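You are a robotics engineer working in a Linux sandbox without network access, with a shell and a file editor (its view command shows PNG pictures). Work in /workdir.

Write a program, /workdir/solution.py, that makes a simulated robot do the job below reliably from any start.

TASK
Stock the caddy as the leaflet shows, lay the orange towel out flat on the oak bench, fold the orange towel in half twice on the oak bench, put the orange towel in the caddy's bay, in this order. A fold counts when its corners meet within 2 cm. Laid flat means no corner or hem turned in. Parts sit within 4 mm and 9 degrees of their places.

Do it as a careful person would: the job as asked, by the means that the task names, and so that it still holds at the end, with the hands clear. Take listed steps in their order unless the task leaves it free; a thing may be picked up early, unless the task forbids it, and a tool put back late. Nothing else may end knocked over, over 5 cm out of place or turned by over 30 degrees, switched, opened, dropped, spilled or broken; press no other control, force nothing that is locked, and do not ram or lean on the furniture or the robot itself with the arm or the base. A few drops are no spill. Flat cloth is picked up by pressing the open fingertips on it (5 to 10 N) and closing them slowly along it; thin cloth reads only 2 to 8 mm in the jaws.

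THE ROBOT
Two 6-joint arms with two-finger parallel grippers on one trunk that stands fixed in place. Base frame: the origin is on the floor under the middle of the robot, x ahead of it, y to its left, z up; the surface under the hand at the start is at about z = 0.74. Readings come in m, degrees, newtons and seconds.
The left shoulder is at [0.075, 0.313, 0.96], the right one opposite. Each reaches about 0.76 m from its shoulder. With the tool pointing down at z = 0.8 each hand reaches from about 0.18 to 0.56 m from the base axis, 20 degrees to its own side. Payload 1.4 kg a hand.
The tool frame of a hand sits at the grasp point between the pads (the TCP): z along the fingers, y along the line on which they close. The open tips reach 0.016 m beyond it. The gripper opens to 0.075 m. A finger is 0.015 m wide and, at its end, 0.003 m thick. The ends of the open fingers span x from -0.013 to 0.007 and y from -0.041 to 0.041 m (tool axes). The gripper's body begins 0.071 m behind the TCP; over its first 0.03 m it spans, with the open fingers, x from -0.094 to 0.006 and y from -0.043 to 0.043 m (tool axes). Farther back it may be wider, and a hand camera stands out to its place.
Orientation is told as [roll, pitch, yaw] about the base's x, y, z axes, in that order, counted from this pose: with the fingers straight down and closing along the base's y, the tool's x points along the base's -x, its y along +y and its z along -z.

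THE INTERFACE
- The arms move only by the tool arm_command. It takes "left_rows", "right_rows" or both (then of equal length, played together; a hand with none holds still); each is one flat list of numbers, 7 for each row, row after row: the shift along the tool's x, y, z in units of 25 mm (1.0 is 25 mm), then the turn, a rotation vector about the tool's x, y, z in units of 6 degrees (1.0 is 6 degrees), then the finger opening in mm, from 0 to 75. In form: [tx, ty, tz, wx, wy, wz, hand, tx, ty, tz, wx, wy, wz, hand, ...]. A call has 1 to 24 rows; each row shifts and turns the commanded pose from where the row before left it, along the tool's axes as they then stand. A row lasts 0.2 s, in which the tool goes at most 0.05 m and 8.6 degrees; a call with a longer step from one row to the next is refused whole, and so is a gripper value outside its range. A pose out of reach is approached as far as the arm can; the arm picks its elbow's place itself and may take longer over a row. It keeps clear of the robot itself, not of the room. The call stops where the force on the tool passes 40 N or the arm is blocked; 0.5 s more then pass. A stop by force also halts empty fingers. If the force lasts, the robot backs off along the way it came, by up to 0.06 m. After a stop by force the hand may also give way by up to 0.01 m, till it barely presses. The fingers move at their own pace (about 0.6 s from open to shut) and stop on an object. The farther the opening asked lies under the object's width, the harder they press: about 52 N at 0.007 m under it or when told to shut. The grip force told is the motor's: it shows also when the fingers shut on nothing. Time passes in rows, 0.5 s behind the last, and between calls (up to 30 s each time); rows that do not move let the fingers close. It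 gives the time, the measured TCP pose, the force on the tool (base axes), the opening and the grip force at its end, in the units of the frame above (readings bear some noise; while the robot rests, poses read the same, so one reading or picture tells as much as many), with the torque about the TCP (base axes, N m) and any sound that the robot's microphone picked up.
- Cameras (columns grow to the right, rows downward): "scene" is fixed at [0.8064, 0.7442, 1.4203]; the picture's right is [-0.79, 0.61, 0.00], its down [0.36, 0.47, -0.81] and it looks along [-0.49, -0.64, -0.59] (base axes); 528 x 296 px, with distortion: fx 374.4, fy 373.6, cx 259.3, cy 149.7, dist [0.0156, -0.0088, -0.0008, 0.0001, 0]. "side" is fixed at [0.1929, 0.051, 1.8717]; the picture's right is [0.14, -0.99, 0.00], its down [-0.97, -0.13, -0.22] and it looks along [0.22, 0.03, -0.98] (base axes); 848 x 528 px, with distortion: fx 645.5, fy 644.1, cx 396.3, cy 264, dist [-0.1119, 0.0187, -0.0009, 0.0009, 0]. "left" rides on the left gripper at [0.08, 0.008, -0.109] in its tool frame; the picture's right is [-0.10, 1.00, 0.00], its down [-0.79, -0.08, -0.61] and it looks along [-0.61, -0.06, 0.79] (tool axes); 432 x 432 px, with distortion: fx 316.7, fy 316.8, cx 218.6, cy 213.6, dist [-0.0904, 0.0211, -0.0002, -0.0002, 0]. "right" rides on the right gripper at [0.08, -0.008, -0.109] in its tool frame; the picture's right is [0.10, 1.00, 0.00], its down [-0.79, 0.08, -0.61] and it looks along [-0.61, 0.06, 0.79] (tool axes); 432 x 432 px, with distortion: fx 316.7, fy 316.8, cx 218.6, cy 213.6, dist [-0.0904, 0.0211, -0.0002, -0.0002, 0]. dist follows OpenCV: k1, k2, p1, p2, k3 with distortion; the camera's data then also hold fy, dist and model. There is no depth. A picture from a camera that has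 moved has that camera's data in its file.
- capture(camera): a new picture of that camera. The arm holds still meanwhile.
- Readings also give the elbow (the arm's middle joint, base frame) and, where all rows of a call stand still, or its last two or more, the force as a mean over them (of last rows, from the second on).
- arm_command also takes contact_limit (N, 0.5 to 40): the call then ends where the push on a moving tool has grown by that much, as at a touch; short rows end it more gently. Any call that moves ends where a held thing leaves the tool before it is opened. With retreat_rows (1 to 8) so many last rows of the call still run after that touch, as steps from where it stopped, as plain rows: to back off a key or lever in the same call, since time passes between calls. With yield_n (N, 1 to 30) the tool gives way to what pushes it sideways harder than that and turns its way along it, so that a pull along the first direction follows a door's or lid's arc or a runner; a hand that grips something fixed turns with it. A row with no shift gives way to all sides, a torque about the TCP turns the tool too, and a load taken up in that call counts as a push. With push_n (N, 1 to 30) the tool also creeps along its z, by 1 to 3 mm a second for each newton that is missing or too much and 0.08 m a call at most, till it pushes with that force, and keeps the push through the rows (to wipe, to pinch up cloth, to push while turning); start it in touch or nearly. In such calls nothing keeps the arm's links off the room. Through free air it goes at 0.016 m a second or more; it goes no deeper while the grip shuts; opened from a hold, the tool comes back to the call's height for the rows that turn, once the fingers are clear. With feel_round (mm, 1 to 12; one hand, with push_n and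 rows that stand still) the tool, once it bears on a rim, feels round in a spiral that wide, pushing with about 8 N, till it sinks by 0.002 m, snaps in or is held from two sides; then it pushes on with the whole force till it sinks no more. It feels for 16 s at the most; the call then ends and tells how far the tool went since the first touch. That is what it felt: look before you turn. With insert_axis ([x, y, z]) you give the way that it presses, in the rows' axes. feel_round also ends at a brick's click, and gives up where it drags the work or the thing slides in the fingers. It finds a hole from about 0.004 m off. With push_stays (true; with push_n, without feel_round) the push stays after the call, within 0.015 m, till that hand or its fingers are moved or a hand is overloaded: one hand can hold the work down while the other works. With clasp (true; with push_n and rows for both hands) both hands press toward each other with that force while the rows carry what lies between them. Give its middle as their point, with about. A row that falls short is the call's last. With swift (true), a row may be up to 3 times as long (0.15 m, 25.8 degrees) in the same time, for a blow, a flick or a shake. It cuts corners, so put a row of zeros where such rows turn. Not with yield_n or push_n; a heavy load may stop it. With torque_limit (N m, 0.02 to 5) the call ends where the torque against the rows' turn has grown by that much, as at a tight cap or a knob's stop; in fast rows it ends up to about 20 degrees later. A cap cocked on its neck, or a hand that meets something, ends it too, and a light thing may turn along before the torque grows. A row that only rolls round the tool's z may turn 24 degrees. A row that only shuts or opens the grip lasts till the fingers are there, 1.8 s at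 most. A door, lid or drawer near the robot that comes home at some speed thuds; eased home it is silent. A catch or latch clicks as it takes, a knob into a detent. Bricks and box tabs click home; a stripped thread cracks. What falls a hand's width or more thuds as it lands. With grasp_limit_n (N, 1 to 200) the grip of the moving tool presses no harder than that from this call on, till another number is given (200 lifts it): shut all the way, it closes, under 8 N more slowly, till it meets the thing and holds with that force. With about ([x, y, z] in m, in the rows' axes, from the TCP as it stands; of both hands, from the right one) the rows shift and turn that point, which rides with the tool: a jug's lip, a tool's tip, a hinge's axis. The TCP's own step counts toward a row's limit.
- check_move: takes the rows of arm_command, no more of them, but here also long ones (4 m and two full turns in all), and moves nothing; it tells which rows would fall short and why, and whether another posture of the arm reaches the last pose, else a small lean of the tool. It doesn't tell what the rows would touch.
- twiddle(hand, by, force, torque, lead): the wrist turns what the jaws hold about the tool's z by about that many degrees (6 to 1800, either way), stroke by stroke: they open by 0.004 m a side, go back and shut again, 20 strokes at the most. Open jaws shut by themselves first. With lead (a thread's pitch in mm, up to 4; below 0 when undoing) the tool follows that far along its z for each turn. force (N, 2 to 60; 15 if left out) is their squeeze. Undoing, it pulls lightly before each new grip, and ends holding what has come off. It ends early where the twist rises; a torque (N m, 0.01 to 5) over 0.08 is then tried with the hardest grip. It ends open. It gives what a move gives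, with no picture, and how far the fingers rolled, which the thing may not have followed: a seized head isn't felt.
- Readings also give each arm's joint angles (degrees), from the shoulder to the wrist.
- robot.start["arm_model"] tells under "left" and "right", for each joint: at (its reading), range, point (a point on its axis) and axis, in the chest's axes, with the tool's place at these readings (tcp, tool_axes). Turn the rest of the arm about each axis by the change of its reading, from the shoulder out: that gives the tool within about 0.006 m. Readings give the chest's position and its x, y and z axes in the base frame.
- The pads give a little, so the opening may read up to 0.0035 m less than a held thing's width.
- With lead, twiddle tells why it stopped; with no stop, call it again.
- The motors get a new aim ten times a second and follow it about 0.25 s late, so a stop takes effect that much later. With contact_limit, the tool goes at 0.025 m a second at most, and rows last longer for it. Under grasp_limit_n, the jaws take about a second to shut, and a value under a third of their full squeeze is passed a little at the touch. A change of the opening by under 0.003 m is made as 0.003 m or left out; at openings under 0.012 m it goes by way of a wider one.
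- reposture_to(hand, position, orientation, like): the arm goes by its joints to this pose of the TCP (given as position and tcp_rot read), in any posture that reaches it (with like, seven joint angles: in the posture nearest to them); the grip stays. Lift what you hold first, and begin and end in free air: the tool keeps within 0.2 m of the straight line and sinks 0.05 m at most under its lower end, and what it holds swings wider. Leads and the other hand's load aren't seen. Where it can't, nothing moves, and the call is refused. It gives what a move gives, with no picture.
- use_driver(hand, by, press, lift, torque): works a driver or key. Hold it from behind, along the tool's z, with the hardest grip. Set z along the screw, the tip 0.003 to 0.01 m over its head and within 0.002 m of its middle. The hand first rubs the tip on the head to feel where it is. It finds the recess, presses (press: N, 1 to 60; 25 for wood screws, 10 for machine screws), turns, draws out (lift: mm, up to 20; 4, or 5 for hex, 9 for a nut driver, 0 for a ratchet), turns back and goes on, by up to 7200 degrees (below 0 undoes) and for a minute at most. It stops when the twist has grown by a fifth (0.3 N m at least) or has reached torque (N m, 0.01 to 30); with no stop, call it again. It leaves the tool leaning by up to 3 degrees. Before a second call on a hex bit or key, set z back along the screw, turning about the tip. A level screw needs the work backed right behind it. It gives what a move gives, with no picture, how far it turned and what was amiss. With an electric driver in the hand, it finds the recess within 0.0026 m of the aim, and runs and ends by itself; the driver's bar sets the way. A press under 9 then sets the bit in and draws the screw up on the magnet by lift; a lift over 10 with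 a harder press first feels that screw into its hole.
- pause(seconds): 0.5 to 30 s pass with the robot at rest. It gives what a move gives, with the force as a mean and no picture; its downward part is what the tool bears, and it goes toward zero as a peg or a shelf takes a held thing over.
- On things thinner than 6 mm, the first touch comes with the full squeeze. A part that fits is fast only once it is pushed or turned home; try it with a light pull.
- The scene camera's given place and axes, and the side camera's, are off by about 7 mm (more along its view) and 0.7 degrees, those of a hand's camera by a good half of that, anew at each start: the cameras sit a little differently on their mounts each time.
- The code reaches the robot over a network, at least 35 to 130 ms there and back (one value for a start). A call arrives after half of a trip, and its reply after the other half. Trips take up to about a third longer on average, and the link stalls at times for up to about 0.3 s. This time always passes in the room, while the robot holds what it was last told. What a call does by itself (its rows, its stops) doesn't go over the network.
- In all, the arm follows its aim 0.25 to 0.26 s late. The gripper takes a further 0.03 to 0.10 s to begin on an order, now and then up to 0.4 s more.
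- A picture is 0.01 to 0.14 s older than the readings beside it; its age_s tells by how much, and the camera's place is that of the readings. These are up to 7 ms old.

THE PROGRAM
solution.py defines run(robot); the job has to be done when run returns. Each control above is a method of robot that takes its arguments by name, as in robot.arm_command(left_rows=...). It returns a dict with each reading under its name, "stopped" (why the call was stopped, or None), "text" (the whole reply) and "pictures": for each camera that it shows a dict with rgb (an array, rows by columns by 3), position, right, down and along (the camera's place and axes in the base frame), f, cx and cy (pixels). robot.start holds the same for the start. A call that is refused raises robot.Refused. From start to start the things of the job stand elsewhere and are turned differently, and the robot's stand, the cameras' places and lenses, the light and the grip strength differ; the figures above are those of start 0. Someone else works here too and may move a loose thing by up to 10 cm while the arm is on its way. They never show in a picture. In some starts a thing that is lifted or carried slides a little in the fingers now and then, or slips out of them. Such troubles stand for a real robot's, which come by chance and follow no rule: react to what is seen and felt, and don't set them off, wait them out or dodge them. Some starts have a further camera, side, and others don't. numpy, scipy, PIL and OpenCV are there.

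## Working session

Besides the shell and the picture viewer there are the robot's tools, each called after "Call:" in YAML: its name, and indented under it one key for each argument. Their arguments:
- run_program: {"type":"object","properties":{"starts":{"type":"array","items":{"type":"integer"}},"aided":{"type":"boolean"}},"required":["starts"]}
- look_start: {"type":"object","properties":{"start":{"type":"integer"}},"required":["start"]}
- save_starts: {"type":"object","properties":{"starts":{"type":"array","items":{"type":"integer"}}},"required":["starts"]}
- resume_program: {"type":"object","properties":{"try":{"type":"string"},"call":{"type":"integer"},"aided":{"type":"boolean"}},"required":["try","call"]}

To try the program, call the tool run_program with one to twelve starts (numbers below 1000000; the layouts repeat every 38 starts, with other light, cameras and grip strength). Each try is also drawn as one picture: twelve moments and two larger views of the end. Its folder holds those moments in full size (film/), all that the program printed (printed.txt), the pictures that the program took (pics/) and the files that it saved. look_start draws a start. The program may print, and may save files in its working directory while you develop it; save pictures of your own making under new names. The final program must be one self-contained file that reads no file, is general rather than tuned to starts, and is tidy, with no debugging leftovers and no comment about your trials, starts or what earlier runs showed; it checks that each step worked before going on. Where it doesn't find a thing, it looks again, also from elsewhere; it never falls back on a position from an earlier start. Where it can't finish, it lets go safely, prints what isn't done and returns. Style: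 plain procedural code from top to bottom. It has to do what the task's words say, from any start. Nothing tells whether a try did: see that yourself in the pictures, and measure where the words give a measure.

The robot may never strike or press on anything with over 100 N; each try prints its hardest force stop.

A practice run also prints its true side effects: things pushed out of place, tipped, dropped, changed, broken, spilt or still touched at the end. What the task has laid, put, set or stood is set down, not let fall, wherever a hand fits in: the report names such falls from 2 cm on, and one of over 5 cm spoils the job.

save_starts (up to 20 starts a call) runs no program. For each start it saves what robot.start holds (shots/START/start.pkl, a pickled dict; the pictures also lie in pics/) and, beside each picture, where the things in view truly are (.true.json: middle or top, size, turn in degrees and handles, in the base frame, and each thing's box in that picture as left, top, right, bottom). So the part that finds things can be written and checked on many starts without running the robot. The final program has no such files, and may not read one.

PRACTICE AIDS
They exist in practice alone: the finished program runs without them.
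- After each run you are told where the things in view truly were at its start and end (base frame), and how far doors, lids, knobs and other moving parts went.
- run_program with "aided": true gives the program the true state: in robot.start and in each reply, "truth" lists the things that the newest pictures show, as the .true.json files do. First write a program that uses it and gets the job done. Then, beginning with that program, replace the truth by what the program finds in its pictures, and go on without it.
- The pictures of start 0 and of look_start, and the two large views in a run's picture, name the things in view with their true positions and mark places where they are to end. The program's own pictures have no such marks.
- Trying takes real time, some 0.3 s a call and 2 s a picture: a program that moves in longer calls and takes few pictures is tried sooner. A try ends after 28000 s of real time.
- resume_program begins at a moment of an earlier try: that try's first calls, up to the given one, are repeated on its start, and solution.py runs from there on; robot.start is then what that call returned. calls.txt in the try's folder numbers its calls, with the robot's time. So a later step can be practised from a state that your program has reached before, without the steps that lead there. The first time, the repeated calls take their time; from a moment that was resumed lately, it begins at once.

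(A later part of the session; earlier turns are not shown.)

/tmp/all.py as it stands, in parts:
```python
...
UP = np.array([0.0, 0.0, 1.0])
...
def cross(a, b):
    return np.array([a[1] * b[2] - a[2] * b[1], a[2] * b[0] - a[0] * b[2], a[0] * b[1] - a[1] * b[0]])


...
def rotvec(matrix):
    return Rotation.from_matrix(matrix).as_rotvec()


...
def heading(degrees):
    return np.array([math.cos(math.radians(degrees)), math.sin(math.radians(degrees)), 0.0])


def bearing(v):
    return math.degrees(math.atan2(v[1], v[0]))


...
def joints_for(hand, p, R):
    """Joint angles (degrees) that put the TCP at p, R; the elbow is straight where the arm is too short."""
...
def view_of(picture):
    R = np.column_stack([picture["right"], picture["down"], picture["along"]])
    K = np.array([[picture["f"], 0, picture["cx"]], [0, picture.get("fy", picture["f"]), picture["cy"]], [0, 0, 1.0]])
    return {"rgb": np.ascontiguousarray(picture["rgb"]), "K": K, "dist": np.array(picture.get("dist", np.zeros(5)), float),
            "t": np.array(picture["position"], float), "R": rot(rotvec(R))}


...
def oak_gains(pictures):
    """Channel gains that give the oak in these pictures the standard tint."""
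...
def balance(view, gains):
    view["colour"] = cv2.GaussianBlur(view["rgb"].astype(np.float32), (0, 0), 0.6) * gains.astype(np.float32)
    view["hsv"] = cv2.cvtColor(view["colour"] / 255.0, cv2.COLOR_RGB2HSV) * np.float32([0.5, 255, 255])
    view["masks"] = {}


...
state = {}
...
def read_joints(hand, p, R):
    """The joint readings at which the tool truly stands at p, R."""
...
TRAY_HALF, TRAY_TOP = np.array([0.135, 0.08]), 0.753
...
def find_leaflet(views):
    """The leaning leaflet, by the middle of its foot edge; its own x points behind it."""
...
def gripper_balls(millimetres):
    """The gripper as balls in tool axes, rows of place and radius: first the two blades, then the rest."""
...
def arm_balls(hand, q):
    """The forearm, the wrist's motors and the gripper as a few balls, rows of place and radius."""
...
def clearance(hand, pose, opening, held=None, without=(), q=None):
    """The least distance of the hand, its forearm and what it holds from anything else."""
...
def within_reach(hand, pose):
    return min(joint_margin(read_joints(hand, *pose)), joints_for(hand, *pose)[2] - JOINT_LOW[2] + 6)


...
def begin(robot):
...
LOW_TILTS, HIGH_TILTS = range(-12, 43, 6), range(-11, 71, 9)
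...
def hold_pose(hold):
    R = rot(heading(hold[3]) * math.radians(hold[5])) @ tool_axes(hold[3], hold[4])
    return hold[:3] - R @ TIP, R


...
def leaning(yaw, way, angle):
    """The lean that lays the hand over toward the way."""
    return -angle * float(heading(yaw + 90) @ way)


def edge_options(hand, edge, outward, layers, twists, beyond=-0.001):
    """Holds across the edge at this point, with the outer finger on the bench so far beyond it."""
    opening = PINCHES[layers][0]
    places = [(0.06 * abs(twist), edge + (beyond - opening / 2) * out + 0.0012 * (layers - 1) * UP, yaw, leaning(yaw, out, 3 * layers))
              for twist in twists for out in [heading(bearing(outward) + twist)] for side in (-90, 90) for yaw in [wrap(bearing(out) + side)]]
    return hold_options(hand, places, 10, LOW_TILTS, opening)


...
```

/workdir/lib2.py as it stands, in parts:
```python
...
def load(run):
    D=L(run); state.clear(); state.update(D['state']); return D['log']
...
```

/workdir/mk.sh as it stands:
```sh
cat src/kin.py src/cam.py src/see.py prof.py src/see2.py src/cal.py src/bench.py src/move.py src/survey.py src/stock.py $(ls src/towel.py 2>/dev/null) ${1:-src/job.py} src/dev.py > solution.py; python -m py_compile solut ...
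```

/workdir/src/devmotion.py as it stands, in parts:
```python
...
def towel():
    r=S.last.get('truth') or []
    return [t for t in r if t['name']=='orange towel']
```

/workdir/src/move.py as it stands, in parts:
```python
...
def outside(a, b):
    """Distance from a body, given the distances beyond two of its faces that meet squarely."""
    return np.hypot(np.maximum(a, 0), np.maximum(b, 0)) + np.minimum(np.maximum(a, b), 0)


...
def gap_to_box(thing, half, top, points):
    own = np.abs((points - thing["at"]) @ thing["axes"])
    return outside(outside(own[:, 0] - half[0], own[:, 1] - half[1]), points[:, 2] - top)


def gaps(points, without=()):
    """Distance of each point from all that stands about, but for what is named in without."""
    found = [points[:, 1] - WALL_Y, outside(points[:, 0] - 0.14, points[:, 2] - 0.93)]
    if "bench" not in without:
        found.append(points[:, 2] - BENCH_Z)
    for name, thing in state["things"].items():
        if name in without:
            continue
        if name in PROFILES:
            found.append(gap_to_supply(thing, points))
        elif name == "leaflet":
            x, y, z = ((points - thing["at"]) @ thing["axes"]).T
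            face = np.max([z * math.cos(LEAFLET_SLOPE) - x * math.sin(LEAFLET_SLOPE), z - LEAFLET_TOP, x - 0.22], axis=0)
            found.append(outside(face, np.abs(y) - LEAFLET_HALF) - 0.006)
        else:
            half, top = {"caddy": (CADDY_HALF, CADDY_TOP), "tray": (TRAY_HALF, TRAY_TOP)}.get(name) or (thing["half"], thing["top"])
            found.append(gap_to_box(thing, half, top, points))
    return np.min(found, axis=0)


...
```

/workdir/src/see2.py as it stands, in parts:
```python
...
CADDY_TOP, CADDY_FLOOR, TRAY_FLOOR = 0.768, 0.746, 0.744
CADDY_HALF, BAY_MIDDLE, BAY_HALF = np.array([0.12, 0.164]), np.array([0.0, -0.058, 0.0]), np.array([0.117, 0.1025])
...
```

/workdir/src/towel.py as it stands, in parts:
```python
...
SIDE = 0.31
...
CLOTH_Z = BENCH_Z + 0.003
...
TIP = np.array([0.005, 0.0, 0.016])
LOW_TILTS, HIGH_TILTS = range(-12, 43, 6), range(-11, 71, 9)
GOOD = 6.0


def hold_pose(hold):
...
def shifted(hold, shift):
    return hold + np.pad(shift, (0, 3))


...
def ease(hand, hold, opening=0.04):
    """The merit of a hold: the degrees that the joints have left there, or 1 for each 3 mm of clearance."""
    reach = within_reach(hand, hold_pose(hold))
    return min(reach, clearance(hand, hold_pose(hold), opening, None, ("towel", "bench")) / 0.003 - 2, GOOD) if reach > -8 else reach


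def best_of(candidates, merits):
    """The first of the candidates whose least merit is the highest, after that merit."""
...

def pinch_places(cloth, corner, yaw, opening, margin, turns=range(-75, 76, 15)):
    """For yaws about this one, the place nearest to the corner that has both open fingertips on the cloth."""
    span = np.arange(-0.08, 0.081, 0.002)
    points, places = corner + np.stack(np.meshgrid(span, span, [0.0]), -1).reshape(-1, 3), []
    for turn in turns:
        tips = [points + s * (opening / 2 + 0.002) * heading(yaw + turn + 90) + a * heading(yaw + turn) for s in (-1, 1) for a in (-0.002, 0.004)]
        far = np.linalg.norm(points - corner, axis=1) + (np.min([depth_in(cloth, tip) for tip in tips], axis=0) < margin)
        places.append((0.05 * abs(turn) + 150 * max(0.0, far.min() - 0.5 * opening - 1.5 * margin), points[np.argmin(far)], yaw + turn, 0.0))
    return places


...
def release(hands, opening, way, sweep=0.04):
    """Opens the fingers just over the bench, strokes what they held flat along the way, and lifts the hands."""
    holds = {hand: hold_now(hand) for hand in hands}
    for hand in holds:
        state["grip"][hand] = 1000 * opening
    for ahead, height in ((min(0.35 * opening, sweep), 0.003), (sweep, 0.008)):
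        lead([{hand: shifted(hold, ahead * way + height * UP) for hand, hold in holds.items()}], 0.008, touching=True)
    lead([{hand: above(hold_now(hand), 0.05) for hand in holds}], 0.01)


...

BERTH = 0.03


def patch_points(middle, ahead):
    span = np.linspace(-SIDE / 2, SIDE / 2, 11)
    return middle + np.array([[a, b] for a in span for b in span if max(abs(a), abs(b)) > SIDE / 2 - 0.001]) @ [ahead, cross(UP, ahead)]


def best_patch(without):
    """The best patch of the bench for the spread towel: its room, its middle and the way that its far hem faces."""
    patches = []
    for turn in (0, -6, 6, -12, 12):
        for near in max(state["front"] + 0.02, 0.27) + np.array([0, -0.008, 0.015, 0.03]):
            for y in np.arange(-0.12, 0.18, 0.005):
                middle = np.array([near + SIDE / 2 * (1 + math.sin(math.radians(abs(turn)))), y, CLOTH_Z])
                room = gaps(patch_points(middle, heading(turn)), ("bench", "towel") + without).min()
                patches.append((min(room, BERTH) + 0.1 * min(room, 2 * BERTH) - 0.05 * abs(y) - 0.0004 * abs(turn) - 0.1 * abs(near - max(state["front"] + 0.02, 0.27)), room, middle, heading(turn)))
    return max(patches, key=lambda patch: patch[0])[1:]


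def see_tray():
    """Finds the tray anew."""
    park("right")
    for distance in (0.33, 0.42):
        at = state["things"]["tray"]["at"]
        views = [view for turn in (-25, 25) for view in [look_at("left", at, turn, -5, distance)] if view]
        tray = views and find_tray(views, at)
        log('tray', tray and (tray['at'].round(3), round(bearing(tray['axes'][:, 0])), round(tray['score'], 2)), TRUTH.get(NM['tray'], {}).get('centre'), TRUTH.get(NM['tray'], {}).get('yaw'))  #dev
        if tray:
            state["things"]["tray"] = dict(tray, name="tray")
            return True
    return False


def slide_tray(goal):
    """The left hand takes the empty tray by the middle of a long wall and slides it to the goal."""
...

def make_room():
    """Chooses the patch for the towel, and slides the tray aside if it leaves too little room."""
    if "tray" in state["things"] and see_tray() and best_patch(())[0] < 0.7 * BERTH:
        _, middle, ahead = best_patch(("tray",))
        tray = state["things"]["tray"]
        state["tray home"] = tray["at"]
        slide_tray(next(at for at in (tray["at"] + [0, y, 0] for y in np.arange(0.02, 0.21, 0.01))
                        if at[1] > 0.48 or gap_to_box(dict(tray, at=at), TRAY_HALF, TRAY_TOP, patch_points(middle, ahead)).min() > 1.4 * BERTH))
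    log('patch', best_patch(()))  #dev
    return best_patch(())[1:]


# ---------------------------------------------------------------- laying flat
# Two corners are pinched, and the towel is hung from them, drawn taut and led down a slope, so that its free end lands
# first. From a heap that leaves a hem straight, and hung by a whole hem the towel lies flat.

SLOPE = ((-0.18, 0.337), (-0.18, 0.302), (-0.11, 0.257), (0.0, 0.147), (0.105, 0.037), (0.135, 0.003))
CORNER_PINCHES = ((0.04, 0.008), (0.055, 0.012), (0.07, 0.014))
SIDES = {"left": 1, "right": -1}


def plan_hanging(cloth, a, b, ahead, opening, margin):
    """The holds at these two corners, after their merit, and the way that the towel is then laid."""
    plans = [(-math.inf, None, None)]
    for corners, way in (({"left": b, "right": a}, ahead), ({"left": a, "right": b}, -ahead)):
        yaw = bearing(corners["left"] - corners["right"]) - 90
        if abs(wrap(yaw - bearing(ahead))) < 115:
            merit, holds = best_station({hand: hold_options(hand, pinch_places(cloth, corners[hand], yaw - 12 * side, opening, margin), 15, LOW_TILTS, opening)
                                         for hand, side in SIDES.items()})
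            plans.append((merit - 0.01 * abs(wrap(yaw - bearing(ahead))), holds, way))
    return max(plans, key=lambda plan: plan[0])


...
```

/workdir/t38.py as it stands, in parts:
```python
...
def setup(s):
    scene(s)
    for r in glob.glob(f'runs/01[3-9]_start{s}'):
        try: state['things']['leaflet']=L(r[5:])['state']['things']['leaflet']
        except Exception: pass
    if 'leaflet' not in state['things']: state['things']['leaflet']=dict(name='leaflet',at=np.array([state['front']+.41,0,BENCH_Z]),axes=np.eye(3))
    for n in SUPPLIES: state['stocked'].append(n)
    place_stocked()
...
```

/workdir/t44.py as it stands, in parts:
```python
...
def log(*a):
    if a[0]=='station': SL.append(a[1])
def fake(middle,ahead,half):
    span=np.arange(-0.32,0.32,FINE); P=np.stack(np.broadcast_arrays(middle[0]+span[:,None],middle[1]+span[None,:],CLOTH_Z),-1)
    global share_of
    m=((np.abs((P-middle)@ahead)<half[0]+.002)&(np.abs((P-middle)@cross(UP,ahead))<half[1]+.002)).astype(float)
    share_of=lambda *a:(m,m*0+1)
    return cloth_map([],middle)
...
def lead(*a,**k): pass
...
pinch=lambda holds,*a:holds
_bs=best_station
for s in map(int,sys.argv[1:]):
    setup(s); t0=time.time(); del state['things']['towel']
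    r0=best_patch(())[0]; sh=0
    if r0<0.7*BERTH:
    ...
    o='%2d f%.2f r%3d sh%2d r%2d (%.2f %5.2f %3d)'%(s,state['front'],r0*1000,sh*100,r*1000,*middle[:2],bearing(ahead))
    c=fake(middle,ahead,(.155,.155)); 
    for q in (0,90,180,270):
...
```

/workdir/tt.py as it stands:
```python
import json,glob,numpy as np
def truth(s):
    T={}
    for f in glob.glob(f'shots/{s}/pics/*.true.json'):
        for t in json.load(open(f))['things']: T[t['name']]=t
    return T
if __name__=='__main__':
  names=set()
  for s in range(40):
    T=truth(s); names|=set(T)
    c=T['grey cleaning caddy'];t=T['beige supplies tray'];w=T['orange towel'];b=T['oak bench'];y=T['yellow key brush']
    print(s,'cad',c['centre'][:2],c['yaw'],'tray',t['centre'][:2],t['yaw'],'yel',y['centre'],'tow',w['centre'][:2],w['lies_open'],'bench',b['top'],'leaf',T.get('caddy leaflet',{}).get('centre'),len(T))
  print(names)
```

```bash
cd /workdir && cat > t45.py <<'P'
exec(open('t38.py').read().split('\nif __name__')[0])
out={}
for s in range(38):
    setup(s); known=state['things']['leaflet']; T=tt.truth(s)
    S=pickle.load(open(f'shots/{s}/start.pkl','rb')); vs=[]
    for c in ('scene','side'):
        if c in S['pictures']:
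            v=view_of(S['pictures'][c]); v['clear']=np.ones(v['rgb'].shape[:2],np.float32); balance(v,oak_gains([v['rgb']])); vs.append(v)
    l=find_leaflet(vs[-1:])
    print(s,'f%.3f'%state['front'],known['at'][:2].round(3),round(bearing(known['axes'][:,0])),'T'*('caddy leaflet' in T),len(vs),l and (l['at'][:2].round(3),round(bearing(l['axes'][:,0])),round(l['score'],1)), state['things']['tray']['at'][:2], round(bearing(state['things']['tray']['axes'][:,0])))
    out[s]=l
pickle.dump(out,open('leaf.pkl','wb'))
P
OMP_NUM_THREADS=1 python t45.py
```

```text
0 f0.217 [0.673 0.07 ] -2  2 (array([0.68 , 0.072]), -1, 1.7) [0.418 0.387] -93
1 f0.167 [0.588 0.034] 6 T 2 (array([0.575, 0.042]), 6, 1.6) [0.336 0.336] -83
2 f0.217 [ 0.617 -0.034] -1  2 None [0.396 0.332] -86
3 f0.167 [0.594 0.062] 8 T 2 (array([ 0.613, -0.05 ]), 7, 1.2) [0.323 0.281] -86
4 f0.317 [ 0.793 -0.056] 0  2 (array([ 0.791, -0.05 ]), 0, 1.7) [0.483 0.334] -88
5 f0.268 [ 0.717 -0.058] -2  2 (array([ 0.723, -0.056]), -2, 1.2) [0.424 0.318] -89
6 f0.167 [0.568 0.04 ] -3  2 (array([0.575, 0.034]), -2, 1.2) [0.364 0.378] -93
7 f0.217 [0.645 0.074] -4  2 None [0.386 0.349] -87
8 f0.167 [ 0.653 -0.072] -12 T 2 (array([ 0.645, -0.088]), -12, 1.3) [0.391 0.291] -93
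9 f0.317 [ 0.79  -0.274] 18  2 (array([ 0.793, -0.275]), 18, 1.6) [0.505 0.24 ] -89
10 f0.317 [ 0.757 -0.12 ] 16  2 (array([ 0.757, -0.107]), 16, 1.7) [0.493 0.298] -92
11 f0.167 [ 0.64 -0.21] 17 T 2 (array([ 0.64, -0.21]), 17, 1.1) [0.329 0.242] -82
12 f0.268 [0.717 0.046] 9  2 (array([0.7 , 0.04]), 7, 1.8) [0.429 0.382] -103
13 f0.167 [0.618 0.09 ] -15 T 2 (array([0.589, 0.144]), -38, 1.2) [0.325 0.388] -85
14 f0.217 [0.627 0.   ] 0  2 (array([0.697, 0.022]), -2, 1.6) [0.413 0.355] -94
15 f0.217 [0.627 0.   ] 0  2 (array([ 0.66, -0.08]), 8, 1.5) [0.399 0.329] -88
16 f0.217 [0.66  0.043] 3  2 (array([0.652, 0.03 ]), 2, 1.7) [0.375 0.311] -98
17 f0.268 [0.678 0.   ] 0  2 (array([ 0.685, -0.176]), 11, 1.6) [0.457 0.255] -81
18 f0.268 [0.678 0.   ] 0  2 (array([ 0.737, -0.067]), 13, 1.7) [0.447 0.367] -79
19 f0.217 [0.627 0.   ] 0  2 (array([ 0.697, -0.094]), -1, 1.7) [0.405 0.29 ] -94
20 f0.317 [0.727 0.   ] 0  2 (array([ 0.735, -0.094]), -4, 1.7) [0.473 0.271] -83
21 f0.217 [ 0.649 -0.09 ] 9  2 (array([ 0.655, -0.086]), 9, 1.8) [0.403 0.284] -86
22 f0.268 [0.678 0.   ] 0  2 (array([ 0.755, -0.07 ]), 18, 1.8) [0.442 0.346] -96
23 f0.217 [0.627 0.   ] 0  2 (array([ 0.702, -0.178]), 5, 1.2) [0.404 0.233] -91
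24 f0.217 [0.627 0.   ] 0  2 (array([ 0.672, -0.096]), -16, 1.8) [0.376 0.291] -84
25 f0.217 [0.627 0.   ] 0  2 (array([ 0.64 , -0.222]), 2, 1.8) [0.431 0.24 ] -93
26 f0.217 [0.627 0.   ] 0  2 (array([ 0.66, -0.04]), -17, 1.7) [0.371 0.264] -86
27 f0.268 [0.678 0.   ] 0  2 (array([ 0.71 , -0.106]), 14, 1.7) [0.432 0.258] -86
28 f0.167 [0.577 0.   ] 0  2 (array([ 0.69 , -0.059]), 13, 0.9) [0.355 0.344] -94
29 f0.217 [0.627 0.   ] 0  2 (array([ 0.697, -0.053]), -10, 1.7) [0.369 0.277] -85
30 f0.167 [ 0.591 -0.026] 0 T 2 (array([ 0.6  , -0.021]), 1, 1.7) [0.323 0.242] -90
31 f0.167 [ 0.653 -0.073] 4 T 2 (array([ 0.663, -0.072]), 4, 1.4) [0.351 0.345] -89
32 f0.268 [0.678 0.   ] 0  2 (array([ 0.76, -0.08]), 2, 1.7) [0.418 0.325] -86
33 f0.268 [0.678 0.   ] 0  2 (array([ 0.728, -0.114]), 16, 1.7) [0.429 0.334] -87
34 f0.268 [0.678 0.   ] 0  2 (array([0.708, 0.016]), -4, 1.8) [0.441 0.336] -88
35 f0.268 [ 0.745 -0.064] -18  2 (array([ 0.723, -0.074]), -18, 1.7) [0.428 0.325] -89
36 f0.217 [ 0.694 -0.126] -1  2 (array([ 0.695, -0.126]), -1, 1.7) [0.408 0.266] -80
37 f0.317 [0.727 0.   ] 0  2 (array([ 0.751, -0.074]), 0, 1.7) [0.485 0.282] -91
```

```bash
cd /workdir && grep -E "^31[6-9]|^32[0-2]" runs/031_start12/log.txt | cut -c1-420 | head -12
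```

```text
316 #9 nudge r [ 0.8 -0.3  0.8] [0.3 0.3 0.3] 
316 #9 down right [  0.3359  -0.1247   0.7545 101.9051  18.2366 -33.6119] [  0.3373  -0.1242   0.756  102.147   18.     -33.8074]
316 #10 TOWEL down [[288, 163, 743], [303, -149, 745], [334, -135, 761], [307, 141, 776]] 0.51 0.776 
318 #10 move l 3 t [0.3005 0.1395 0.7741] [-0.2  1.6  0.7] 22.0  
318 #10 move r 3 t [ 0.3177 -0.1298  0.7711] [-1.6 -3.3 -0.4] 21.7  
320 #10 move l 6 t [0.2725 0.1414 0.7778] [ 4.2  1.9 -0.6] 22.0  left hand out of reach, approached as far as the arm can: row 5 (row 5: the arm would meet the robot's body; short by 0.004 m and 0.0 degrees)
320 #10 move r 6 t [ 0.2872 -0.127   0.778 ] [ 0.3 -2.2  1.5] 21.7  left hand out of reach, approached as far as the arm can: row 5 (row 5: the arm would meet the robot's body; short by 0.004 m and 0.0 degrees)
322 #10 move l 7  [0.2786 0.1403 0.8304] [ 6.1 -1.1  2.6] 22.0  
322 #10 move r 7  [ 0.2884 -0.1273  0.8306] [ 1.1 -0.2  2.5] 21.7  
322 #10 travel r 0.0 0.024 [0.028 0.075]
```

```bash
cd /workdir && cat > t46.py <<'P'
exec(open('t38.py').read().split('\nif __name__')[0])
setup(10); del state['things']['towel']
for x in (0.585,0.61,0.63):
  for y in (0.08,0.14,0.2):
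    o=''
    for tw in (0,15,30,45,60):
        best=max((within_reach('left',hold_pose(np.array([x,y,0.743,tw-90,t,0]))),t) for t in LOW_TILTS)
        o+=' %d:%.0f(t%d)'%(tw,*best)
    print(x,y,o)
print(read_joints('left',*hold_pose(np.array([.63,.14,0.743,-45,42,0]))).round())
P
OMP_NUM_THREADS=1 python t46.py; sed -n 30,96p src/kin.py
```

```text
0.585 0.08  0:1(t42) 15:26(t42) 30:39(t42) 45:47(t42) 60:50(t42)
0.585 0.14  0:6(t42) 15:30(t42) 30:43(t42) 45:52(t42) 60:57(t42)
0.585 0.2  0:4(t36) 15:29(t42) 30:44(t42) 45:54(t42) 60:60(t42)
0.61 0.08  0:-23(t42) 15:11(t42) 30:28(t42) 45:37(t42) 60:41(t42)
0.61 0.14  0:-23(t42) 15:15(t42) 30:33(t42) 45:43(t42) 60:48(t42)
0.61 0.2  0:-23(t42) 15:15(t42) 30:34(t42) 45:45(t42) 60:51(t42)
0.63 0.08  0:-23(t42) 15:-12(t42) 30:16(t42) 45:28(t42) 60:33(t42)
0.63 0.14  0:-23(t42) 15:-2(t42) 30:22(t42) 45:34(t42) 60:40(t42)
0.63 0.2  0:-23(t42) 15:-3(t42) 30:23(t42) 45:36(t42) 60:44(t42)
[-11.  61.  71.  11.  68.  26.]
def rot(vector):
    return cv2.Rodrigues(np.asarray(vector, float))[0]


def rotvec(matrix):
    return Rotation.from_matrix(matrix).as_rotvec()


def wrap(degrees):
    return (degrees + 180.0) % 360.0 - 180.0


def heading(degrees):
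    return np.array([math.cos(math.radians(degrees)), math.sin(math.radians(degrees)), 0.0])


def bearing(v):
    return math.degrees(math.atan2(v[1], v[0]))


def tool_axes(yaw, tilt=0.0, lean=0.0):
    """Fingers down, swung forward by tilt and to the left by lean, the whole turned by yaw."""
    return rot([0, 0, math.radians(yaw)]) @ rot([0, -math.radians(tilt), 0]) @ rot([math.radians(lean), 0, 0]) @ TOOL_DOWN


def joints_for(hand, p, R):
    """Joint angles (degrees) that put the TCP at p, R; the elbow is straight where the arm is too short."""
    wrist = p - R @ WRIST_TO_TCP - ARM_BASE[hand]
    swing = bearing(wrist)
    out, side = heading(swing), heading(swing + 90)
    z = R[:, 2]
    pitch = math.degrees(math.atan2(z @ out, z[2])) % 360.0
    link = math.sin(math.radians(pitch)) * out + math.cos(math.radians(pitch)) * UP
    hinge = cross(link, side)
    roll = math.degrees(math.atan2(R[:, 1] @ hinge, -R[:, 0] @ hinge))
    end = wrist - WRIST_LINK * link - SHOULDER_OUT * out
    d = math.hypot(end @ out, end[2])
    bend = math.acos(min(1.0, max(-1.0, (d * d - UPPER_ARM ** 2 - FOREARM ** 2) / (2 * UPPER_ARM * FOREARM))))
    shoulder = math.degrees(math.atan2(end @ out, end[2])
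                            - math.atan2(FOREARM * math.sin(bend), UPPER_ARM + FOREARM * math.cos(bend)))
    elbow = math.degrees(bend) + FOREARM_BEND
    return np.array([swing, shoulder, elbow, wrap(pitch - shoulder - elbow),
                     90.0 + math.degrees(math.asin(np.clip(z @ side, -1, 1))), roll])


def joint_margin(q):
    """Degrees that the tightest joint has left; below zero the pose is out of reach."""
    return float(min((q - JOINT_LOW).min(), (JOINT_HIGH - q).min()))


def pose_for(hand, q):
    """TCP position and axes at these joint angles."""
    out, side = heading(q[0]), heading(q[0] + 90)

    def direction(angle):
        return math.sin(math.radians(angle)) * out + math.cos(math.radians(angle)) * UP

    link = direction(q[1] + q[2] + q[3])
    wrist = (ARM_BASE[hand] + SHOULDER_OUT * out + UPPER_ARM * direction(q[1])
             + FOREARM * direction(q[1] + q[2] - FOREARM_BEND) + WRIST_LINK * link)
    hinge = cross(link, side)
    z = math.cos(math.radians(q[4] - 90)) * link + math.sin(math.radians(q[4] - 90)) * side
    across = cross(hinge, z)
    c, s = math.cos(math.radians(q[5])), math.sin(math.radians(q[5]))
    x, y = -c * hinge + s * across, s * hinge + c * across
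    R = np.column_stack([x, y, z])
    return wrist + R @ WRIST_TO_TCP, R
```

```bash
cd /workdir && cat > exp.py <<'P'


def run(robot):
    import re
    begin(robot)
    out = []
    for y in (0.02, 0.1, 0.16, 0.24):
        for yaw, tilt, ang in [(yaw, tilt, ang) for yaw in (-135, -110, -90) for tilt in (-12, 18) for ang in (0, 30)] + [(0, 0, 0), (0, 24, 0), (-45, 0, 0), (-45, 24, 0), (45, 0, 0), (0, -12, 0)]:
            hold = np.array([0.36, y, 0.756, yaw, tilt, leaning(yaw, heading(180), ang)])
            (p, R), (p1, R1) = state['aim']['left'], hold_pose(hold)
            rows = [*((p1 - p) @ R / 0.025), *(np.degrees(rotvec(R.T @ R1)) / 6), 22.0] + [*(np.array([-0.01, 0, 0]) @ R1 / 0.025), 0, 0, 0, 22.0] * 22
            try:
                text = robot.check_move(left_rows=[float(x) for x in rows])['text']
            except Exception as e:
                text = 'EXC ' + str(e)
            out.append((hold, text))
    pickle.dump(out, open('probe.pkl', 'wb'))
P
sh mk.sh exp.py
cat > t46.py <<'P'
exec(open('t38.py').read().split('\nif __name__')[0])
setup(10); del state['things']['towel']
for m,h in edge_options('left',np.array([.645,.11,.743]),heading(0),1,np.arange(0,46,15))[:4]: print(round(m,1),h.round(3),within_reach('left',hold_pose(h)),clearance('left',hold_pose(h),.036,None,('towel','bench')))
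for m,h in edge_options('right',np.array([.645,-.17,.743]),heading(0),1,-np.arange(0,46,15))[:4]: print(round(m,1),h.round(3),within_reach('right',hold_pose(h)),clearance('right',hold_pose(h),.036,None,('towel','bench')))
print(state['things']['leaflet'])
P
OMP_NUM_THREADS=1 python t46.py
```

```text
0.8 [  0.632   0.097   0.743 -45.     36.     -3.   ] 12.611863956950508 0.019540391288268483
-5.8 [  0.629   0.1     0.743 -60.     42.     -3.   ] 14.442243576116397 0.003983206109305831
-6.7 [  0.632   0.097   0.743 -45.     42.     -3.   ] 26.16809061086989 0.003983206109305831
-9.1 [  0.629   0.1     0.743 -60.     36.     -3.   ] -1.5689614453072096 0.019540391288268483
-35.6 [ 0.629 -0.16   0.743 60.    36.     3.   ] 6.361746713014327 -0.018538112571913328
-39.6 [ 0.629 -0.16   0.743 60.    42.     3.   ] 18.369369176661444 -0.021393684585548956
-58.1 [ 0.632 -0.157  0.743 45.    42.     3.   ] 31.12784901826251 -0.03457556451655093
-60.5 [   0.629   -0.16     0.743 -120.     -12.      -3.   ] -14.446107337766975 -0.023633922972483224
{'at': array([ 0.7568, -0.12  ,  0.74  ]), 'axes': array([[ 0.96316257, -0.26891982,  0.        ],
       [ 0.26891982,  0.96316257,  0.        ],
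       [ 0.        ,  0.        ,  1.        ]]), 'score': 1.3765830244024047, 'name': 'leaflet'}
```

Call:
run_program:
  starts: [12]
  aided: true

```text
start 12: the program ran to its end; ended at 10 s after 72 calls; force stops 0; side effects: none; picture: runs/032_start12/film.png
truly, at the start (base frame, m): grey cleaning caddy middle [0.472, -0.315, 0.754], turned -90.0 degrees; blue screen spray middle [0.529, 0.396, 0.808], turned -103.0 degrees; red air blower middle [0.456, 0.411, 0.808], turned -103.0 degrees; white swab tube middle [0.449, 0.339, 0.787], turned -103.0 degrees; yellow key brush middle [0.64, 0.346, 0.794], turned 19.0 degrees; green gel tub middle [0.363, 0.432, 0.772], turned -103.0 degrees; purple lube bottle middle [0.325, 0.367, 0.786], turned -103.0 degrees; pink keycap puller middle [0.386, 0.353, 0.798], turned -103.0 degrees; orange towel middle [0.451, 0.13, 0.756], its own corners [[0.409, 0.166, 0.743], [0.388, 0.025, 0.747], [0.578, 0.088, 0.743], [0.524, 0.277, 0.76]], 44% lying open; oak bench top [0.658, 0.03, 0.74], turned -90.0 degrees; caddy's bay top [0.413, -0.316, 0.746], turned -90.0 degrees; beige supplies tray middle [0.429, 0.382, 0.746], turned -103.0 degrees
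truly, at the end (base frame, m): grey cleaning caddy middle [0.472, -0.315, 0.754], turned -90.0 degrees; blue screen spray middle [0.529, 0.396, 0.808], turned -103.0 degrees; red air blower middle [0.456, 0.411, 0.808], turned -103.0 degrees; white swab tube middle [0.449, 0.339, 0.787], turned -103.0 degrees; yellow key brush middle [0.64, 0.346, 0.794], turned 19.0 degrees; green gel tub middle [0.363, 0.432, 0.772], turned -103.0 degrees; purple lube bottle middle [0.325, 0.367, 0.786], turned -103.0 degrees; pink keycap puller middle [0.386, 0.353, 0.798], turned -103.0 degrees; orange towel middle [0.451, 0.13, 0.756], its own corners [[0.409, 0.166, 0.743], [0.388, 0.025, 0.747], [0.578, 0.088, 0.743], [0.524, 0.277, 0.76]], 44% lying open; oak bench top [0.658, 0.03, 0.74], turned -90.0 degrees; caddy's bay top [0.413, -0.316, 0.746], turned -90.0 degrees; beige supplies tray middle [0.429, 0.382, 0.746], turned -103.0 degrees
```

```bash
cd /workdir && cat > t47.py <<'P'
exec(open('t38.py').read().split('\nif __name__')[0])
import re
setup(12)
O=pickle.load(open('runs/032_start12/probe.pkl','rb'))
print(O[2][1][:500])
for h,t in O:
    m=re.search(r"row (\d+)[^;]*?robot's body",t); k=re.findall(r"row (\d+):? ?([a-z' ]{8,30})",t)
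    x=0.36-0.01*(int(k[0][0])-2) if k else None
    if x is None: print(h[[1,3,4,5]].round(2),'free'); continue
    h=h.copy(); h[0]=x; p,R=hold_pose(h); q=joints_for('left',p,R)
    g=np.vstack(gripper_balls(22)); G=p+g[:,:3]@R.T; A=arm_balls('left',q)
    i=np.argmin(G[:,0]-g[:,3]); j=np.argmin(A[2:,0]-A[2:,3])+2
    print(h[[1,3,4,5]].round(2),'x%.2f'%x,k[0][1][-12:],'g%.3f'%(G[i,0]-g[i,3]),G[i,1:].round(2),'a%d %.3f'%(j,A[j,0]-A[j,3]),A[j,1:3].round(2))
P
OMP_NUM_THREADS=1 python t47.py
```

```text
left hand would fall short: row 1, 2, 3, 4, 5, 6, 7, 8, 9, 10, 11, 12, 13, 14, 15, 16, 17, 18, 19, 20, 21, 22, 23 (row 1: the arm would meet the other arm; short by 0.047 m and 11.0 degrees; no clear posture reaches the last pose from here)
[   0.02 -135.    -12.     -0.  ] x0.37  the other a g0.251 [-0.03  0.85] a2 0.214 [0.04 1.07]
[   0.02 -135.    -12.     21.21] x0.37  the other a g0.215 [0.   0.93] a2 0.171 [0.09 1.08]
[   0.02 -135.     18.     -0.  ] x0.37  the other a g0.288 [0.01 0.86] a2 0.262 [0.1  1.08]
[   0.02 -135.     18.     21.21] x0.28  the robot's g0.171 [0.05 0.87] a2 0.141 [0.15 1.1 ]
[   0.02 -110.    -12.     -0.  ] x0.37  the other a g0.283 [-0.07  0.85] a2 0.241 [0.02 1.05]
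[   0.02 -110.    -12.     28.19] x0.37  the other a g0.212 [-0.03  0.92] a2 0.174 [0.06 1.07]
[   0.02 -110.     18.     -0.  ] x0.37  the other a g0.301 [-0.03  0.86] a2 0.252 [0.1  1.09]
[   0.02 -110.     18.     28.19] x0.34  the other a g0.210 [0.07 0.94] a2 0.156 [0.14 1.09]
[  0.02 -90.   -12.    -0.  ] x0.37  the other a g0.320 [-0.09  0.82] a11 0.265 [-0.05  0.83]
[  0.02 -90.   -12.    30.  ] x0.37  the other a g0.232 [-0.07  0.92] a2 0.195 [0.03 1.05]
[  0.02 -90.    18.    -0.  ] x0.37  the other a g0.320 [-0.05  0.86] a2 0.246 [0.11 1.09]
[  0.02 -90.    18.    30.  ] x0.37  the other a g0.222 [0.04 0.94] a2 0.169 [0.12 1.08]
[0.02 0.   0.   0.  ] x0.37  the other a g0.257 [0.02 0.89] a9 0.261 [0.02 0.89]
[ 0.02  0.   24.    0.  ] x0.37  the other a g0.210 [0.02 0.84] a9 0.214 [0.02 0.84]
[  0.02 -45.     0.    -0.  ] x0.37  the other a g0.281 [0.08 0.89] a2 0.284 [0.06 1.06]
[  0.02 -45.    24.    -0.  ] x0.31  the other a g0.188 [0.11 0.84] a2 0.177 [0.13 1.1 ]
[ 0.02 45.    0.    0.  ] x0.22  the other a g0.131 [-0.04  0.89] a9 0.135 [-0.04  0.89]
[  0.02   0.   -12.     0.  ] x0.32  the other a g0.237 [0.02 0.9 ] a9 0.241 [0.02 0.9 ]
[   0.1 -135.   -12.    -0. ] x0.37  the other a g0.251 [0.05 0.85] a2 0.211 [0.11 1.08]
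[   0.1  -135.    -12.     21.21] x0.30  the robot's g0.145 [0.08 0.93] a2 0.118 [0.15 1.09]
[   0.1 -135.    18.    -0. ] x0.26  the robot's g0.178 [0.09 0.86] a11 0.162 [0.14 0.85]
[   0.1  -135.     18.     21.21] x0.28  the robot's g0.171 [0.13 0.87] a2 0.134 [0.21 1.11]
[   0.1 -110.   -12.    -0. ] x0.37  the other a g0.283 [0.01 0.85] a2 0.239 [0.09 1.07]
[   0.1  -110.    -12.     28.19] x0.28  the robot's g0.122 [0.05 0.92] a2 0.109 [0.12 1.09]
[   0.1 -110.    18.    -0. ] x0.25  the robot's g0.181 [0.05 0.86] a11 0.142 [0.11 0.85]
[   0.1  -110.     18.     28.19] x0.29  the robot's g0.160 [0.15 0.94] a2 0.114 [0.2 1.1]
[  0.1 -90.  -12.   -0. ] x0.37  the other a g0.320 [-0.01  0.82] a2 0.265 [0.08 1.07]
[  0.1 -90.  -12.   30. ] x0.37  the other a g0.232 [0.01 0.92] a2 0.192 [0.09 1.07]
[  0.1 -90.   18.   -0. ] x0.23  the robot's g0.180 [0.03 0.86] a11 0.125 [0.08 0.85]
[  0.1 -90.   18.   30. ] x0.28  the robot's g0.132 [0.12 0.94] a2 0.102 [0.18 1.1 ]
[0.1 0.  0.  0. ] x0.17  the robot's g0.057 [0.1  0.89] a9 0.061 [0.1  0.89]
[ 0.1  0.  24.   0. ] x0.31  the robot's g0.150 [0.1  0.84] a9 0.154 [0.1  0.84]
[  0.1 -45.    0.   -0. ] x0.21  the other a g0.121 [0.16 0.89] a9 0.125 [0.16 0.89]
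[  0.1 -45.   24.   -0. ] x0.27  the robot's g0.148 [0.19 0.84] a2 0.139 [0.19 1.11]
[ 0.1 45.   0.   0. ] x0.21  the robot's g0.121 [0.04 0.89] a9 0.125 [0.04 0.89]
[  0.1   0.  -12.    0. ] x0.16  the robot's g0.077 [0.1 0.9] a9 0.081 [0.1 0.9]
[   0.16 -135.    -12.     -0.  ] x0.29  the robot's g0.171 [0.11 0.85] a2 0.148 [0.15 1.1 ]
[   0.16 -135.    -12.     21.21] x0.30  the robot's g0.145 [0.14 0.93] a2 0.113 [0.2 1.1]
[   0.16 -135.     18.     -0.  ] x0.26  the robot's g0.178 [0.15 0.86] a11 0.162 [0.2  0.85]
[   0.16 -135.     18.     21.21] x0.28  the robot's g0.171 [0.19 0.87] a2 0.130 [0.25 1.11]
[   0.16 -110.    -12.     -0.  ] x0.26  the robot's g0.173 [0.07 0.85] a11 0.137 [0.12 0.83]
[   0.16 -110.    -12.     28.19] x0.28  the robot's g0.122 [0.11 0.92] a2 0.106 [0.16 1.09]
[   0.16 -110.     18.     -0.  ] x0.25  the robot's g0.181 [0.11 0.86] a11 0.142 [0.17 0.85]
[   0.16 -110.     18.     28.19] x0.29  the robot's g0.160 [0.21 0.94] a2 0.106 [0.25 1.1 ]
[  0.16 -90.   -12.    -0.  ] x0.23  the robot's g0.180 [0.05 0.82] a11 0.125 [0.09 0.83]
[  0.16 -90.   -12.    30.  ] x0.26  the robot's g0.122 [0.07 0.92] a2 0.112 [0.13 1.09]
[  0.16 -90.    18.    -0.  ] x0.23  the robot's g0.180 [0.09 0.86] a11 0.125 [0.14 0.85]
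[  0.16 -90.    18.    30.  ] x0.28  the robot's g0.132 [0.18 0.94] a2 0.095 [0.23 1.1 ]
[0.16 0.   0.   0.  ] x0.17  the robot's g0.057 [0.16 0.89] a9 0.061 [0.16 0.89]
[ 0.16  0.   24.    0.  ] x0.31  the robot's g0.150 [0.16 0.84] a9 0.154 [0.16 0.84]
[  0.16 -45.     0.    -0.  ] x0.21  the robot's g0.121 [0.22 0.89] a9 0.125 [0.22 0.89]
[  0.16 -45.    24.    -0.  ] x0.27  the robot's g0.148 [0.25 0.84] a2 0.131 [0.23 1.12]
[ 0.16 45.    0.    0.  ] x0.21  the robot's g0.121 [0.1  0.89] a9 0.125 [0.1  0.89]
[  0.16   0.   -12.     0.  ] x0.16  the robot's g0.077 [0.16 0.9 ] a9 0.081 [0.16 0.9 ]
[   0.24 -135.    -12.     -0.  ] x0.29  the robot's g0.171 [0.19 0.85] a2 0.141 [0.22 1.11]
[   0.24 -135.    -12.     21.21] x0.30  the robot's g0.145 [0.22 0.93] a2 0.104 [0.26 1.1 ]
[   0.24 -135.     18.     -0.  ] free
[   0.24 -135.     18.     21.21] free
[   0.24 -110.    -12.     -0.  ] x0.26  the robot's g0.173 [0.15 0.85] a11 0.137 [0.2  0.83]
[   0.24 -110.    -12.     28.19] x0.28  the robot's g0.122 [0.19 0.92] a2 0.100 [0.23 1.1 ]
[   0.24 -110.     18.     -0.  ] x0.25  the robot's g0.181 [0.19 0.86] a11 0.142 [0.25 0.85]
[   0.24 -110.     18.     28.19] x0.29  the robot's g0.160 [0.29 0.94] a2 0.098 [0.29 1.11]
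[  0.24 -90.   -12.    -0.  ] x0.23  the robot's g0.180 [0.13 0.82] a11 0.125 [0.17 0.83]
[  0.24 -90.   -12.    30.  ] x0.26  the robot's g0.122 [0.15 0.92] a2 0.108 [0.2  1.09]
[  0.24 -90.    18.    -0.  ] x0.23  the robot's g0.180 [0.17 0.86] a2 0.119 [0.27 1.12]
[  0.24 -90.    18.    30.  ] free
[0.24 0.   0.   0.  ] x0.19  the robot's g0.077 [0.24 0.89] a9 0.081 [0.24 0.89]
[ 0.24  0.   24.    0.  ] x0.31  the robot's g0.150 [0.24 0.84] a2 0.150 [0.27 1.12]
[  0.24 -45.     0.    -0.  ] x0.21  the robot's g0.121 [0.3  0.89] a9 0.125 [0.3  0.89]
[  0.24 -45.    24.    -0.  ] x0.27  the robot's g0.148 [0.33 0.84] a2 0.122 [0.28 1.12]
[ 0.24 45.    0.    0.  ] x0.21  the robot's g0.121 [0.18 0.89] a9 0.125 [0.18 0.89]
[  0.24   0.   -12.     0.  ] x0.16  the robot's g0.077 [0.24 0.9 ] a9 0.081 [0.24 0.9 ]
```

```bash
cd /workdir && python - <<'P'
import tt
print(sorted({(tuple(tt.truth(s)['oak bench']['top'][:2]), tt.truth(s)['oak bench']['yaw']) for s in range(40)}))
s=open('src/towel.py').read()
s=s.replace('''    reach = within_reach(hand, hold_pose(hold))
    return min(reach, clearance(hand, hold_pose(hold), opening, None, ("towel", "bench")) / 0.003 - 2, GOOD) if reach > -8 else reach
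''','''    p, R = hold_pose(hold)
    reach, to_trunk = within_reach(hand, (p, R)), outside(*((p + RACK_ENDS @ R.T)[:, ::2] - [0.12, 0.87]).T).min()
    return min(reach, min(clearance(hand, (p, R), opening, None, ("towel", "bench")), to_trunk) / 0.003 - 2, GOOD) if reach > -8 else reach
''')
s=s.replace('''LOW_TILTS, HIGH''','''RACK_ENDS = np.array([[x, y, -0.12] for x in (-0.094, 0.006) for y in (-0.1, 0.1)])
LOW_TILTS, HIGH''')
s=s.replace('margin, turns=range(-75, 76, 15)):','margin):').replace('for turn in turns:\n        tips','for turn in range(-165, 166, 15):\n        tips')
s=s.replace('''        lead([{hand: shifted(hold, ahead * way + height * UP) for hand, hold in holds.items()}], 0.008, touching=True)
''','''        lead([{hand: shifted(hold, ahead * way + height * UP) * [1, 1, 1, 1, 1, 1 - 0.6 * ahead / sweep] for hand, hold in holds.items()}], 0.008, touching=True)
''')
a=s.index('def best_patch'); b=s.index('def see_tray')
s=s[:a]+'''def best_patch():
    """The best patch of the bench for the spread towel: its merit, its middle and the way that its far hem faces."""
    def merits(patch):
        _, middle, ahead = patch
        yield gaps(patch_points(middle, ahead), ("bench", "towel")).min() / 0.004
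        for hand, side in (("right", -1), ("left", 1)):
            corner = middle + (SIDE / 2 - 0.012) * ahead + side * (SIDE / 2 - 0.015) * cross(UP, ahead)
            yield 1 + max(ease(hand, np.array([*corner, bearing(ahead) - side * yaw, tilt, 0])) for yaw, tilt in ((90, 12), (75, 24), (60, 18), (60, 30), (45, 24), (45, 30), (45, 36)))

    liked = max(state["front"] + 0.018, 0.27)
    patches = [(abs(y) + 0.006 * abs(turn) + 3 * abs(near - liked), np.array([near + SIDE / 2 * (1 + math.sin(math.radians(abs(turn)))), y, CLOTH_Z]), heading(turn))
               for turn in (0, -6, 6, -12, 12) for near in liked + np.arange(-0.035, 0.03, 0.007) if near > state["front"] + 0.008 for y in np.arange(-0.1, 0.2, 0.008)]
    merit, (_, middle, ahead) = best_of(sorted(patches, key=lambda patch: patch[0]), merits)
    return merit, middle, ahead


'''+s[b:]
a=s.index('def make_room'); b=s.index('# ---------------------------------------------------------------- laying flat')
s=s[:a]+'''def make_room():
    """Chooses the patch for the towel, and slides the tray aside if it leaves too little room."""
    seen = "tray" in state["things"] and see_tray()
    merit, *patch = best_patch()
    if seen and merit < GOOD - 0.5:
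        tray = state["things"].pop("tray")
        better, *wider = best_patch()
        state["things"]["tray"] = tray
        if better > merit + 0.5:
            state["tray home"] = tray["at"]
            places = [tray["at"] + [0, y, 0] for y in np.arange(0.02, max(0.03, 0.48 - tray["at"][1]), 0.01)]
            slide_tray(max(places, key=lambda at: min(gap_to_box(dict(tray, at=at), TRAY_HALF, TRAY_TOP, patch_points(*wider)).min(), 0.045)))
            merit, *patch = best_patch()
    log('patch', merit, patch)  #dev
    return patch


'''+s[b:]
s=s.replace('BERTH = 0.03\n\n\n','')
s=s.replace('SIDES = {"left": 1, "right": -1}\n','').replace('GOOD = 6.0\n','GOOD = 6.0\nSIDES = {"left": 1, "right": -1}\n')
open('src/towel.py','w').write(s)
s=open('src/move.py').read()
s=s.replace('''        else:
            half, top = {"caddy": (CADDY_HALF, CADDY_TOP), "tray": (TRAY_HALF, TRAY_TOP)}.get(name) or (thing["half"], thing["top"])
            found.append(gap_to_box(thing, half, top, points))
''','''        elif name == "caddy":
            in_bay = np.min(BAY_HALF - np.abs(((points - thing["at"]) @ thing["axes"])[:, :2] - BAY_MIDDLE[:2]), axis=1)
            found.append(np.maximum(gap_to_box(thing, CADDY_HALF, CADDY_TOP, points), in_bay))
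        else:
            half, top = (TRAY_HALF, TRAY_TOP) if name == "tray" else (thing["half"], thing["top"])
            found.append(gap_to_box(thing, half, top, points))
''')
open('src/move.py','w').write(s)
s=open('t38.py').read()
s=s.replace("    if 'leaflet' not in state['things']: state","    if 'leaflet' not in state['things']: state['things']['leaflet']=dict(pickle.load(open('leaf.pkl','rb'))[s],name='leaflet')\n    if 0: state")
open('t38.py','w').write(s)
s=open('t44.py').read()
a=s.index("    r0=best_patch"); b=s.index("    c=fake(middle,ahead,(.155")
s=s[:a]+'''    y0=state['things']['tray']['at'][1]; middle,ahead=make_room(); sh=state['things']['tray']['at'][1]-y0; t1=time.time()
    r=gaps(patch_points(middle, ahead), ("bench", "towel")).min()
    o='%2d f%.2f %2.0fs sh%2d r%2d (%.3f %5.2f %3d)'%(s,state['front'],t1-t0,sh*100,r*1000,*middle[:2],bearing(ahead))
'''+s[b:]
s=s.replace("_bs=best_station\n","_bs=best_station\nsee_tray=lambda:True\ndef slide_tray(g): state['things']['tray']['at']=g\n")
open('t44.py','w').write(s)
P
grep -n "BAY_" src/see2.py | head -3
(OMP_NUM_THREADS=1 timeout 570 python t44.py 0 1 3 4 5 6 9 10 11 12 13 17 > /tmp/a.txt 2>&1 &  OMP_NUM_THREADS=1 timeout 570 python t44.py 18 20 22 23 28 30 31 33 34 35 36 37 > /tmp/b.txt 2>&1; wait); cat /tmp/a.txt /tmp/b.txt
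```

```text
[((0.557, -0.07), -90.0), ((0.557, -0.02), -90.0), ((0.557, 0.03), -90.0), ((0.607, -0.12), -90.0), ((0.607, -0.07), -90.0), ((0.607, -0.02), -90.0), ((0.607, 0.03), -90.0), ((0.658, -0.07), -90.0), ((0.658, 0.03), -90.0), ((0.707, -0.12), -90.0), ((0.707, -0.07), -90.0), ((0.707, -0.02), -90.0), ((0.707, 0.03), -90.0)]
10:CADDY_HALF, BAY_MIDDLE, BAY_HALF = np.array([0.12, 0.164]), np.array([0.0, -0.058, 0.0]), np.array([0.117, 0.1025])
 0 f0.22  6s sh 8 r35 (0.425  0.15   0) |5/1 |-1/4 |5/4 |3/1 f1 4/4 f2 -90 6 stow 6 yaw0 way-100 3 28s
 1 f0.17  3s sh 0 r25 (0.390 -0.04   0) |5/4 |3/5 |5/4 |3/4 f1 6/3 f2 90 3 stow 6 yaw0 way87 6 26s
 3 f0.17  7s sh 8 r18 (0.390  0.03   0) |5/5 |3/5 |5/4 |3/5 f1 6/3 f2 -90 6 stow 6 yaw0 way-81 5 34s
 4 f0.32  9s sh13 r40 (0.499  0.13  -6) |5/5 |-20/2 |6/3 |2/-61 f1 -5/4 f2 -95 6 stow 5 yaw-6 way-117 3 30s
 5 f0.27  6s sh15 r23 (0.434  0.16   0) |5/1 |-1/4 |5/4 |3/2 f1 3/6 f2 -90 4 stow 5 yaw0 way-68 3 27s
 6 f0.17  5s sh 2 r 4 (0.390  0.10   0) |4/-10 |-1/2 |4/3 |3/3 f1 3/3 f2 -90 0 stow 5 yaw0 way-114 2 23s
 9 f0.32  2s sh14 r52 (0.490  0.04   0) |5/6 |1/3 |6/4 |1/-61 f1 2/6 f2 -90 6 stow 2 yaw0 way-91 4 20s
10 f0.32  2s sh 9 r45 (0.490  0.06   0) |5/5 |1/3 |6/4 |1/-61 f1 2/5 f2 -90 6 stow 6 yaw0 way-87 4 22s
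11 f0.17  2s sh16 r26 (0.390  0.06   0) |6/3 |3/3 |5/3 |3/4 f1 6/1 f2 -90 6 stow 6 yaw0 way-94 4 21s
12 f0.27  0s sh 0 r57 (0.441  0.02   0) |5/6 |3/5 |5/5 |2/4 f1 3/5 f2 -90 6 stow 6 yaw0 way-90 6 29s
13 f0.17  5s sh 7 r26 (0.390  0.11   0) |5/-12 |-1/5 |5/4 |3/5 f1 5/3 f2 -90 6 stow 5 yaw0 way-105 2 24s
17 f0.27  4s sh19 r40 (0.441  0.11   0) |5/4 |0/4 |5/4 |3/5 f1 3/5 f2 -90 6 stow 6 yaw0 way-84 4 24s
18 f0.27  5s sh 6 r50 (0.441  0.08   0) |5/4 |0/4 |5/5 |3/5 f1 3/5 f2 -90 6 stow 6 yaw0 way-76 5 32s
20 f0.32 11s sh19 r24 (0.499  0.14  -6) |5/5 |-61/-60 |6/1 |2/5 f1 -5/4 f2 -95 5 stow 5 yaw-6 way-104 3 39s
22 f0.27  6s sh13 r11 (0.450  0.17  -6) |5/5 |-62/-60 |4/3 |3/4 f1 2/3 f2 -95 1 stow 5 yaw-6 way-91 2 32s
23 f0.22  2s sh10 r45 (0.425 -0.00   0) |6/6 |3/5 |5/5 |3/5 f1 5/4 f2 -90 6 stow 3 yaw0 way168 4 20s
28 f0.17  0s sh 0 r28 (0.425 -0.00   0) |6/6 |3/5 |5/5 |3/5 f1 5/3 f2 -90 6 stow 6 yaw0 way-77 5 21s
30 f0.17  2s sh 8 r30 (0.397 -0.00   0) |5/6 |3/5 |5/5 |3/5 f1 6/3 f2 -90 6 stow 2 yaw0 way160 4 24s
31 f0.17  3s sh 6 r47 (0.425  0.06   0) |5/5 |3/3 |5/5 |3/5 f1 4/5 f2 -90 6 stow 6 yaw0 way-99 5 22s
33 f0.27  4s sh10 r50 (0.441  0.10   0) |5/4 |0/4 |5/4 |3/5 f1 3/5 f2 -90 6 stow 6 yaw0 way-100 4 22s
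34 f0.27  6s sh13 r19 (0.455  0.16   0) |5/3 |-1/3 |6/4 |3/5 f1 2/4 f2 -90 3 stow 5 yaw0 way-102 3 24s
35 f0.27  3s sh 0 r 8 (0.469 -0.06   0) |4/3 |3/1 |0/2 |-8/-63 f1 0/-4 f2 90 -3 stow -45 yaw0 way86 4 25s
36 f0.22  0s sh 0 r25 (0.425 -0.06   0) |5/5 |3/5 |5/5 |3/2 f1 5/4 f2 -90 4 stow 6 yaw0 way-87 4 18s
37 f0.32  2s sh 9 r52 (0.490  0.03   0) |5/6 |1/3 |6/4 |1/-61 f1 2/6 f2 -90 6 stow -8 yaw0 way-73 2 28s
```

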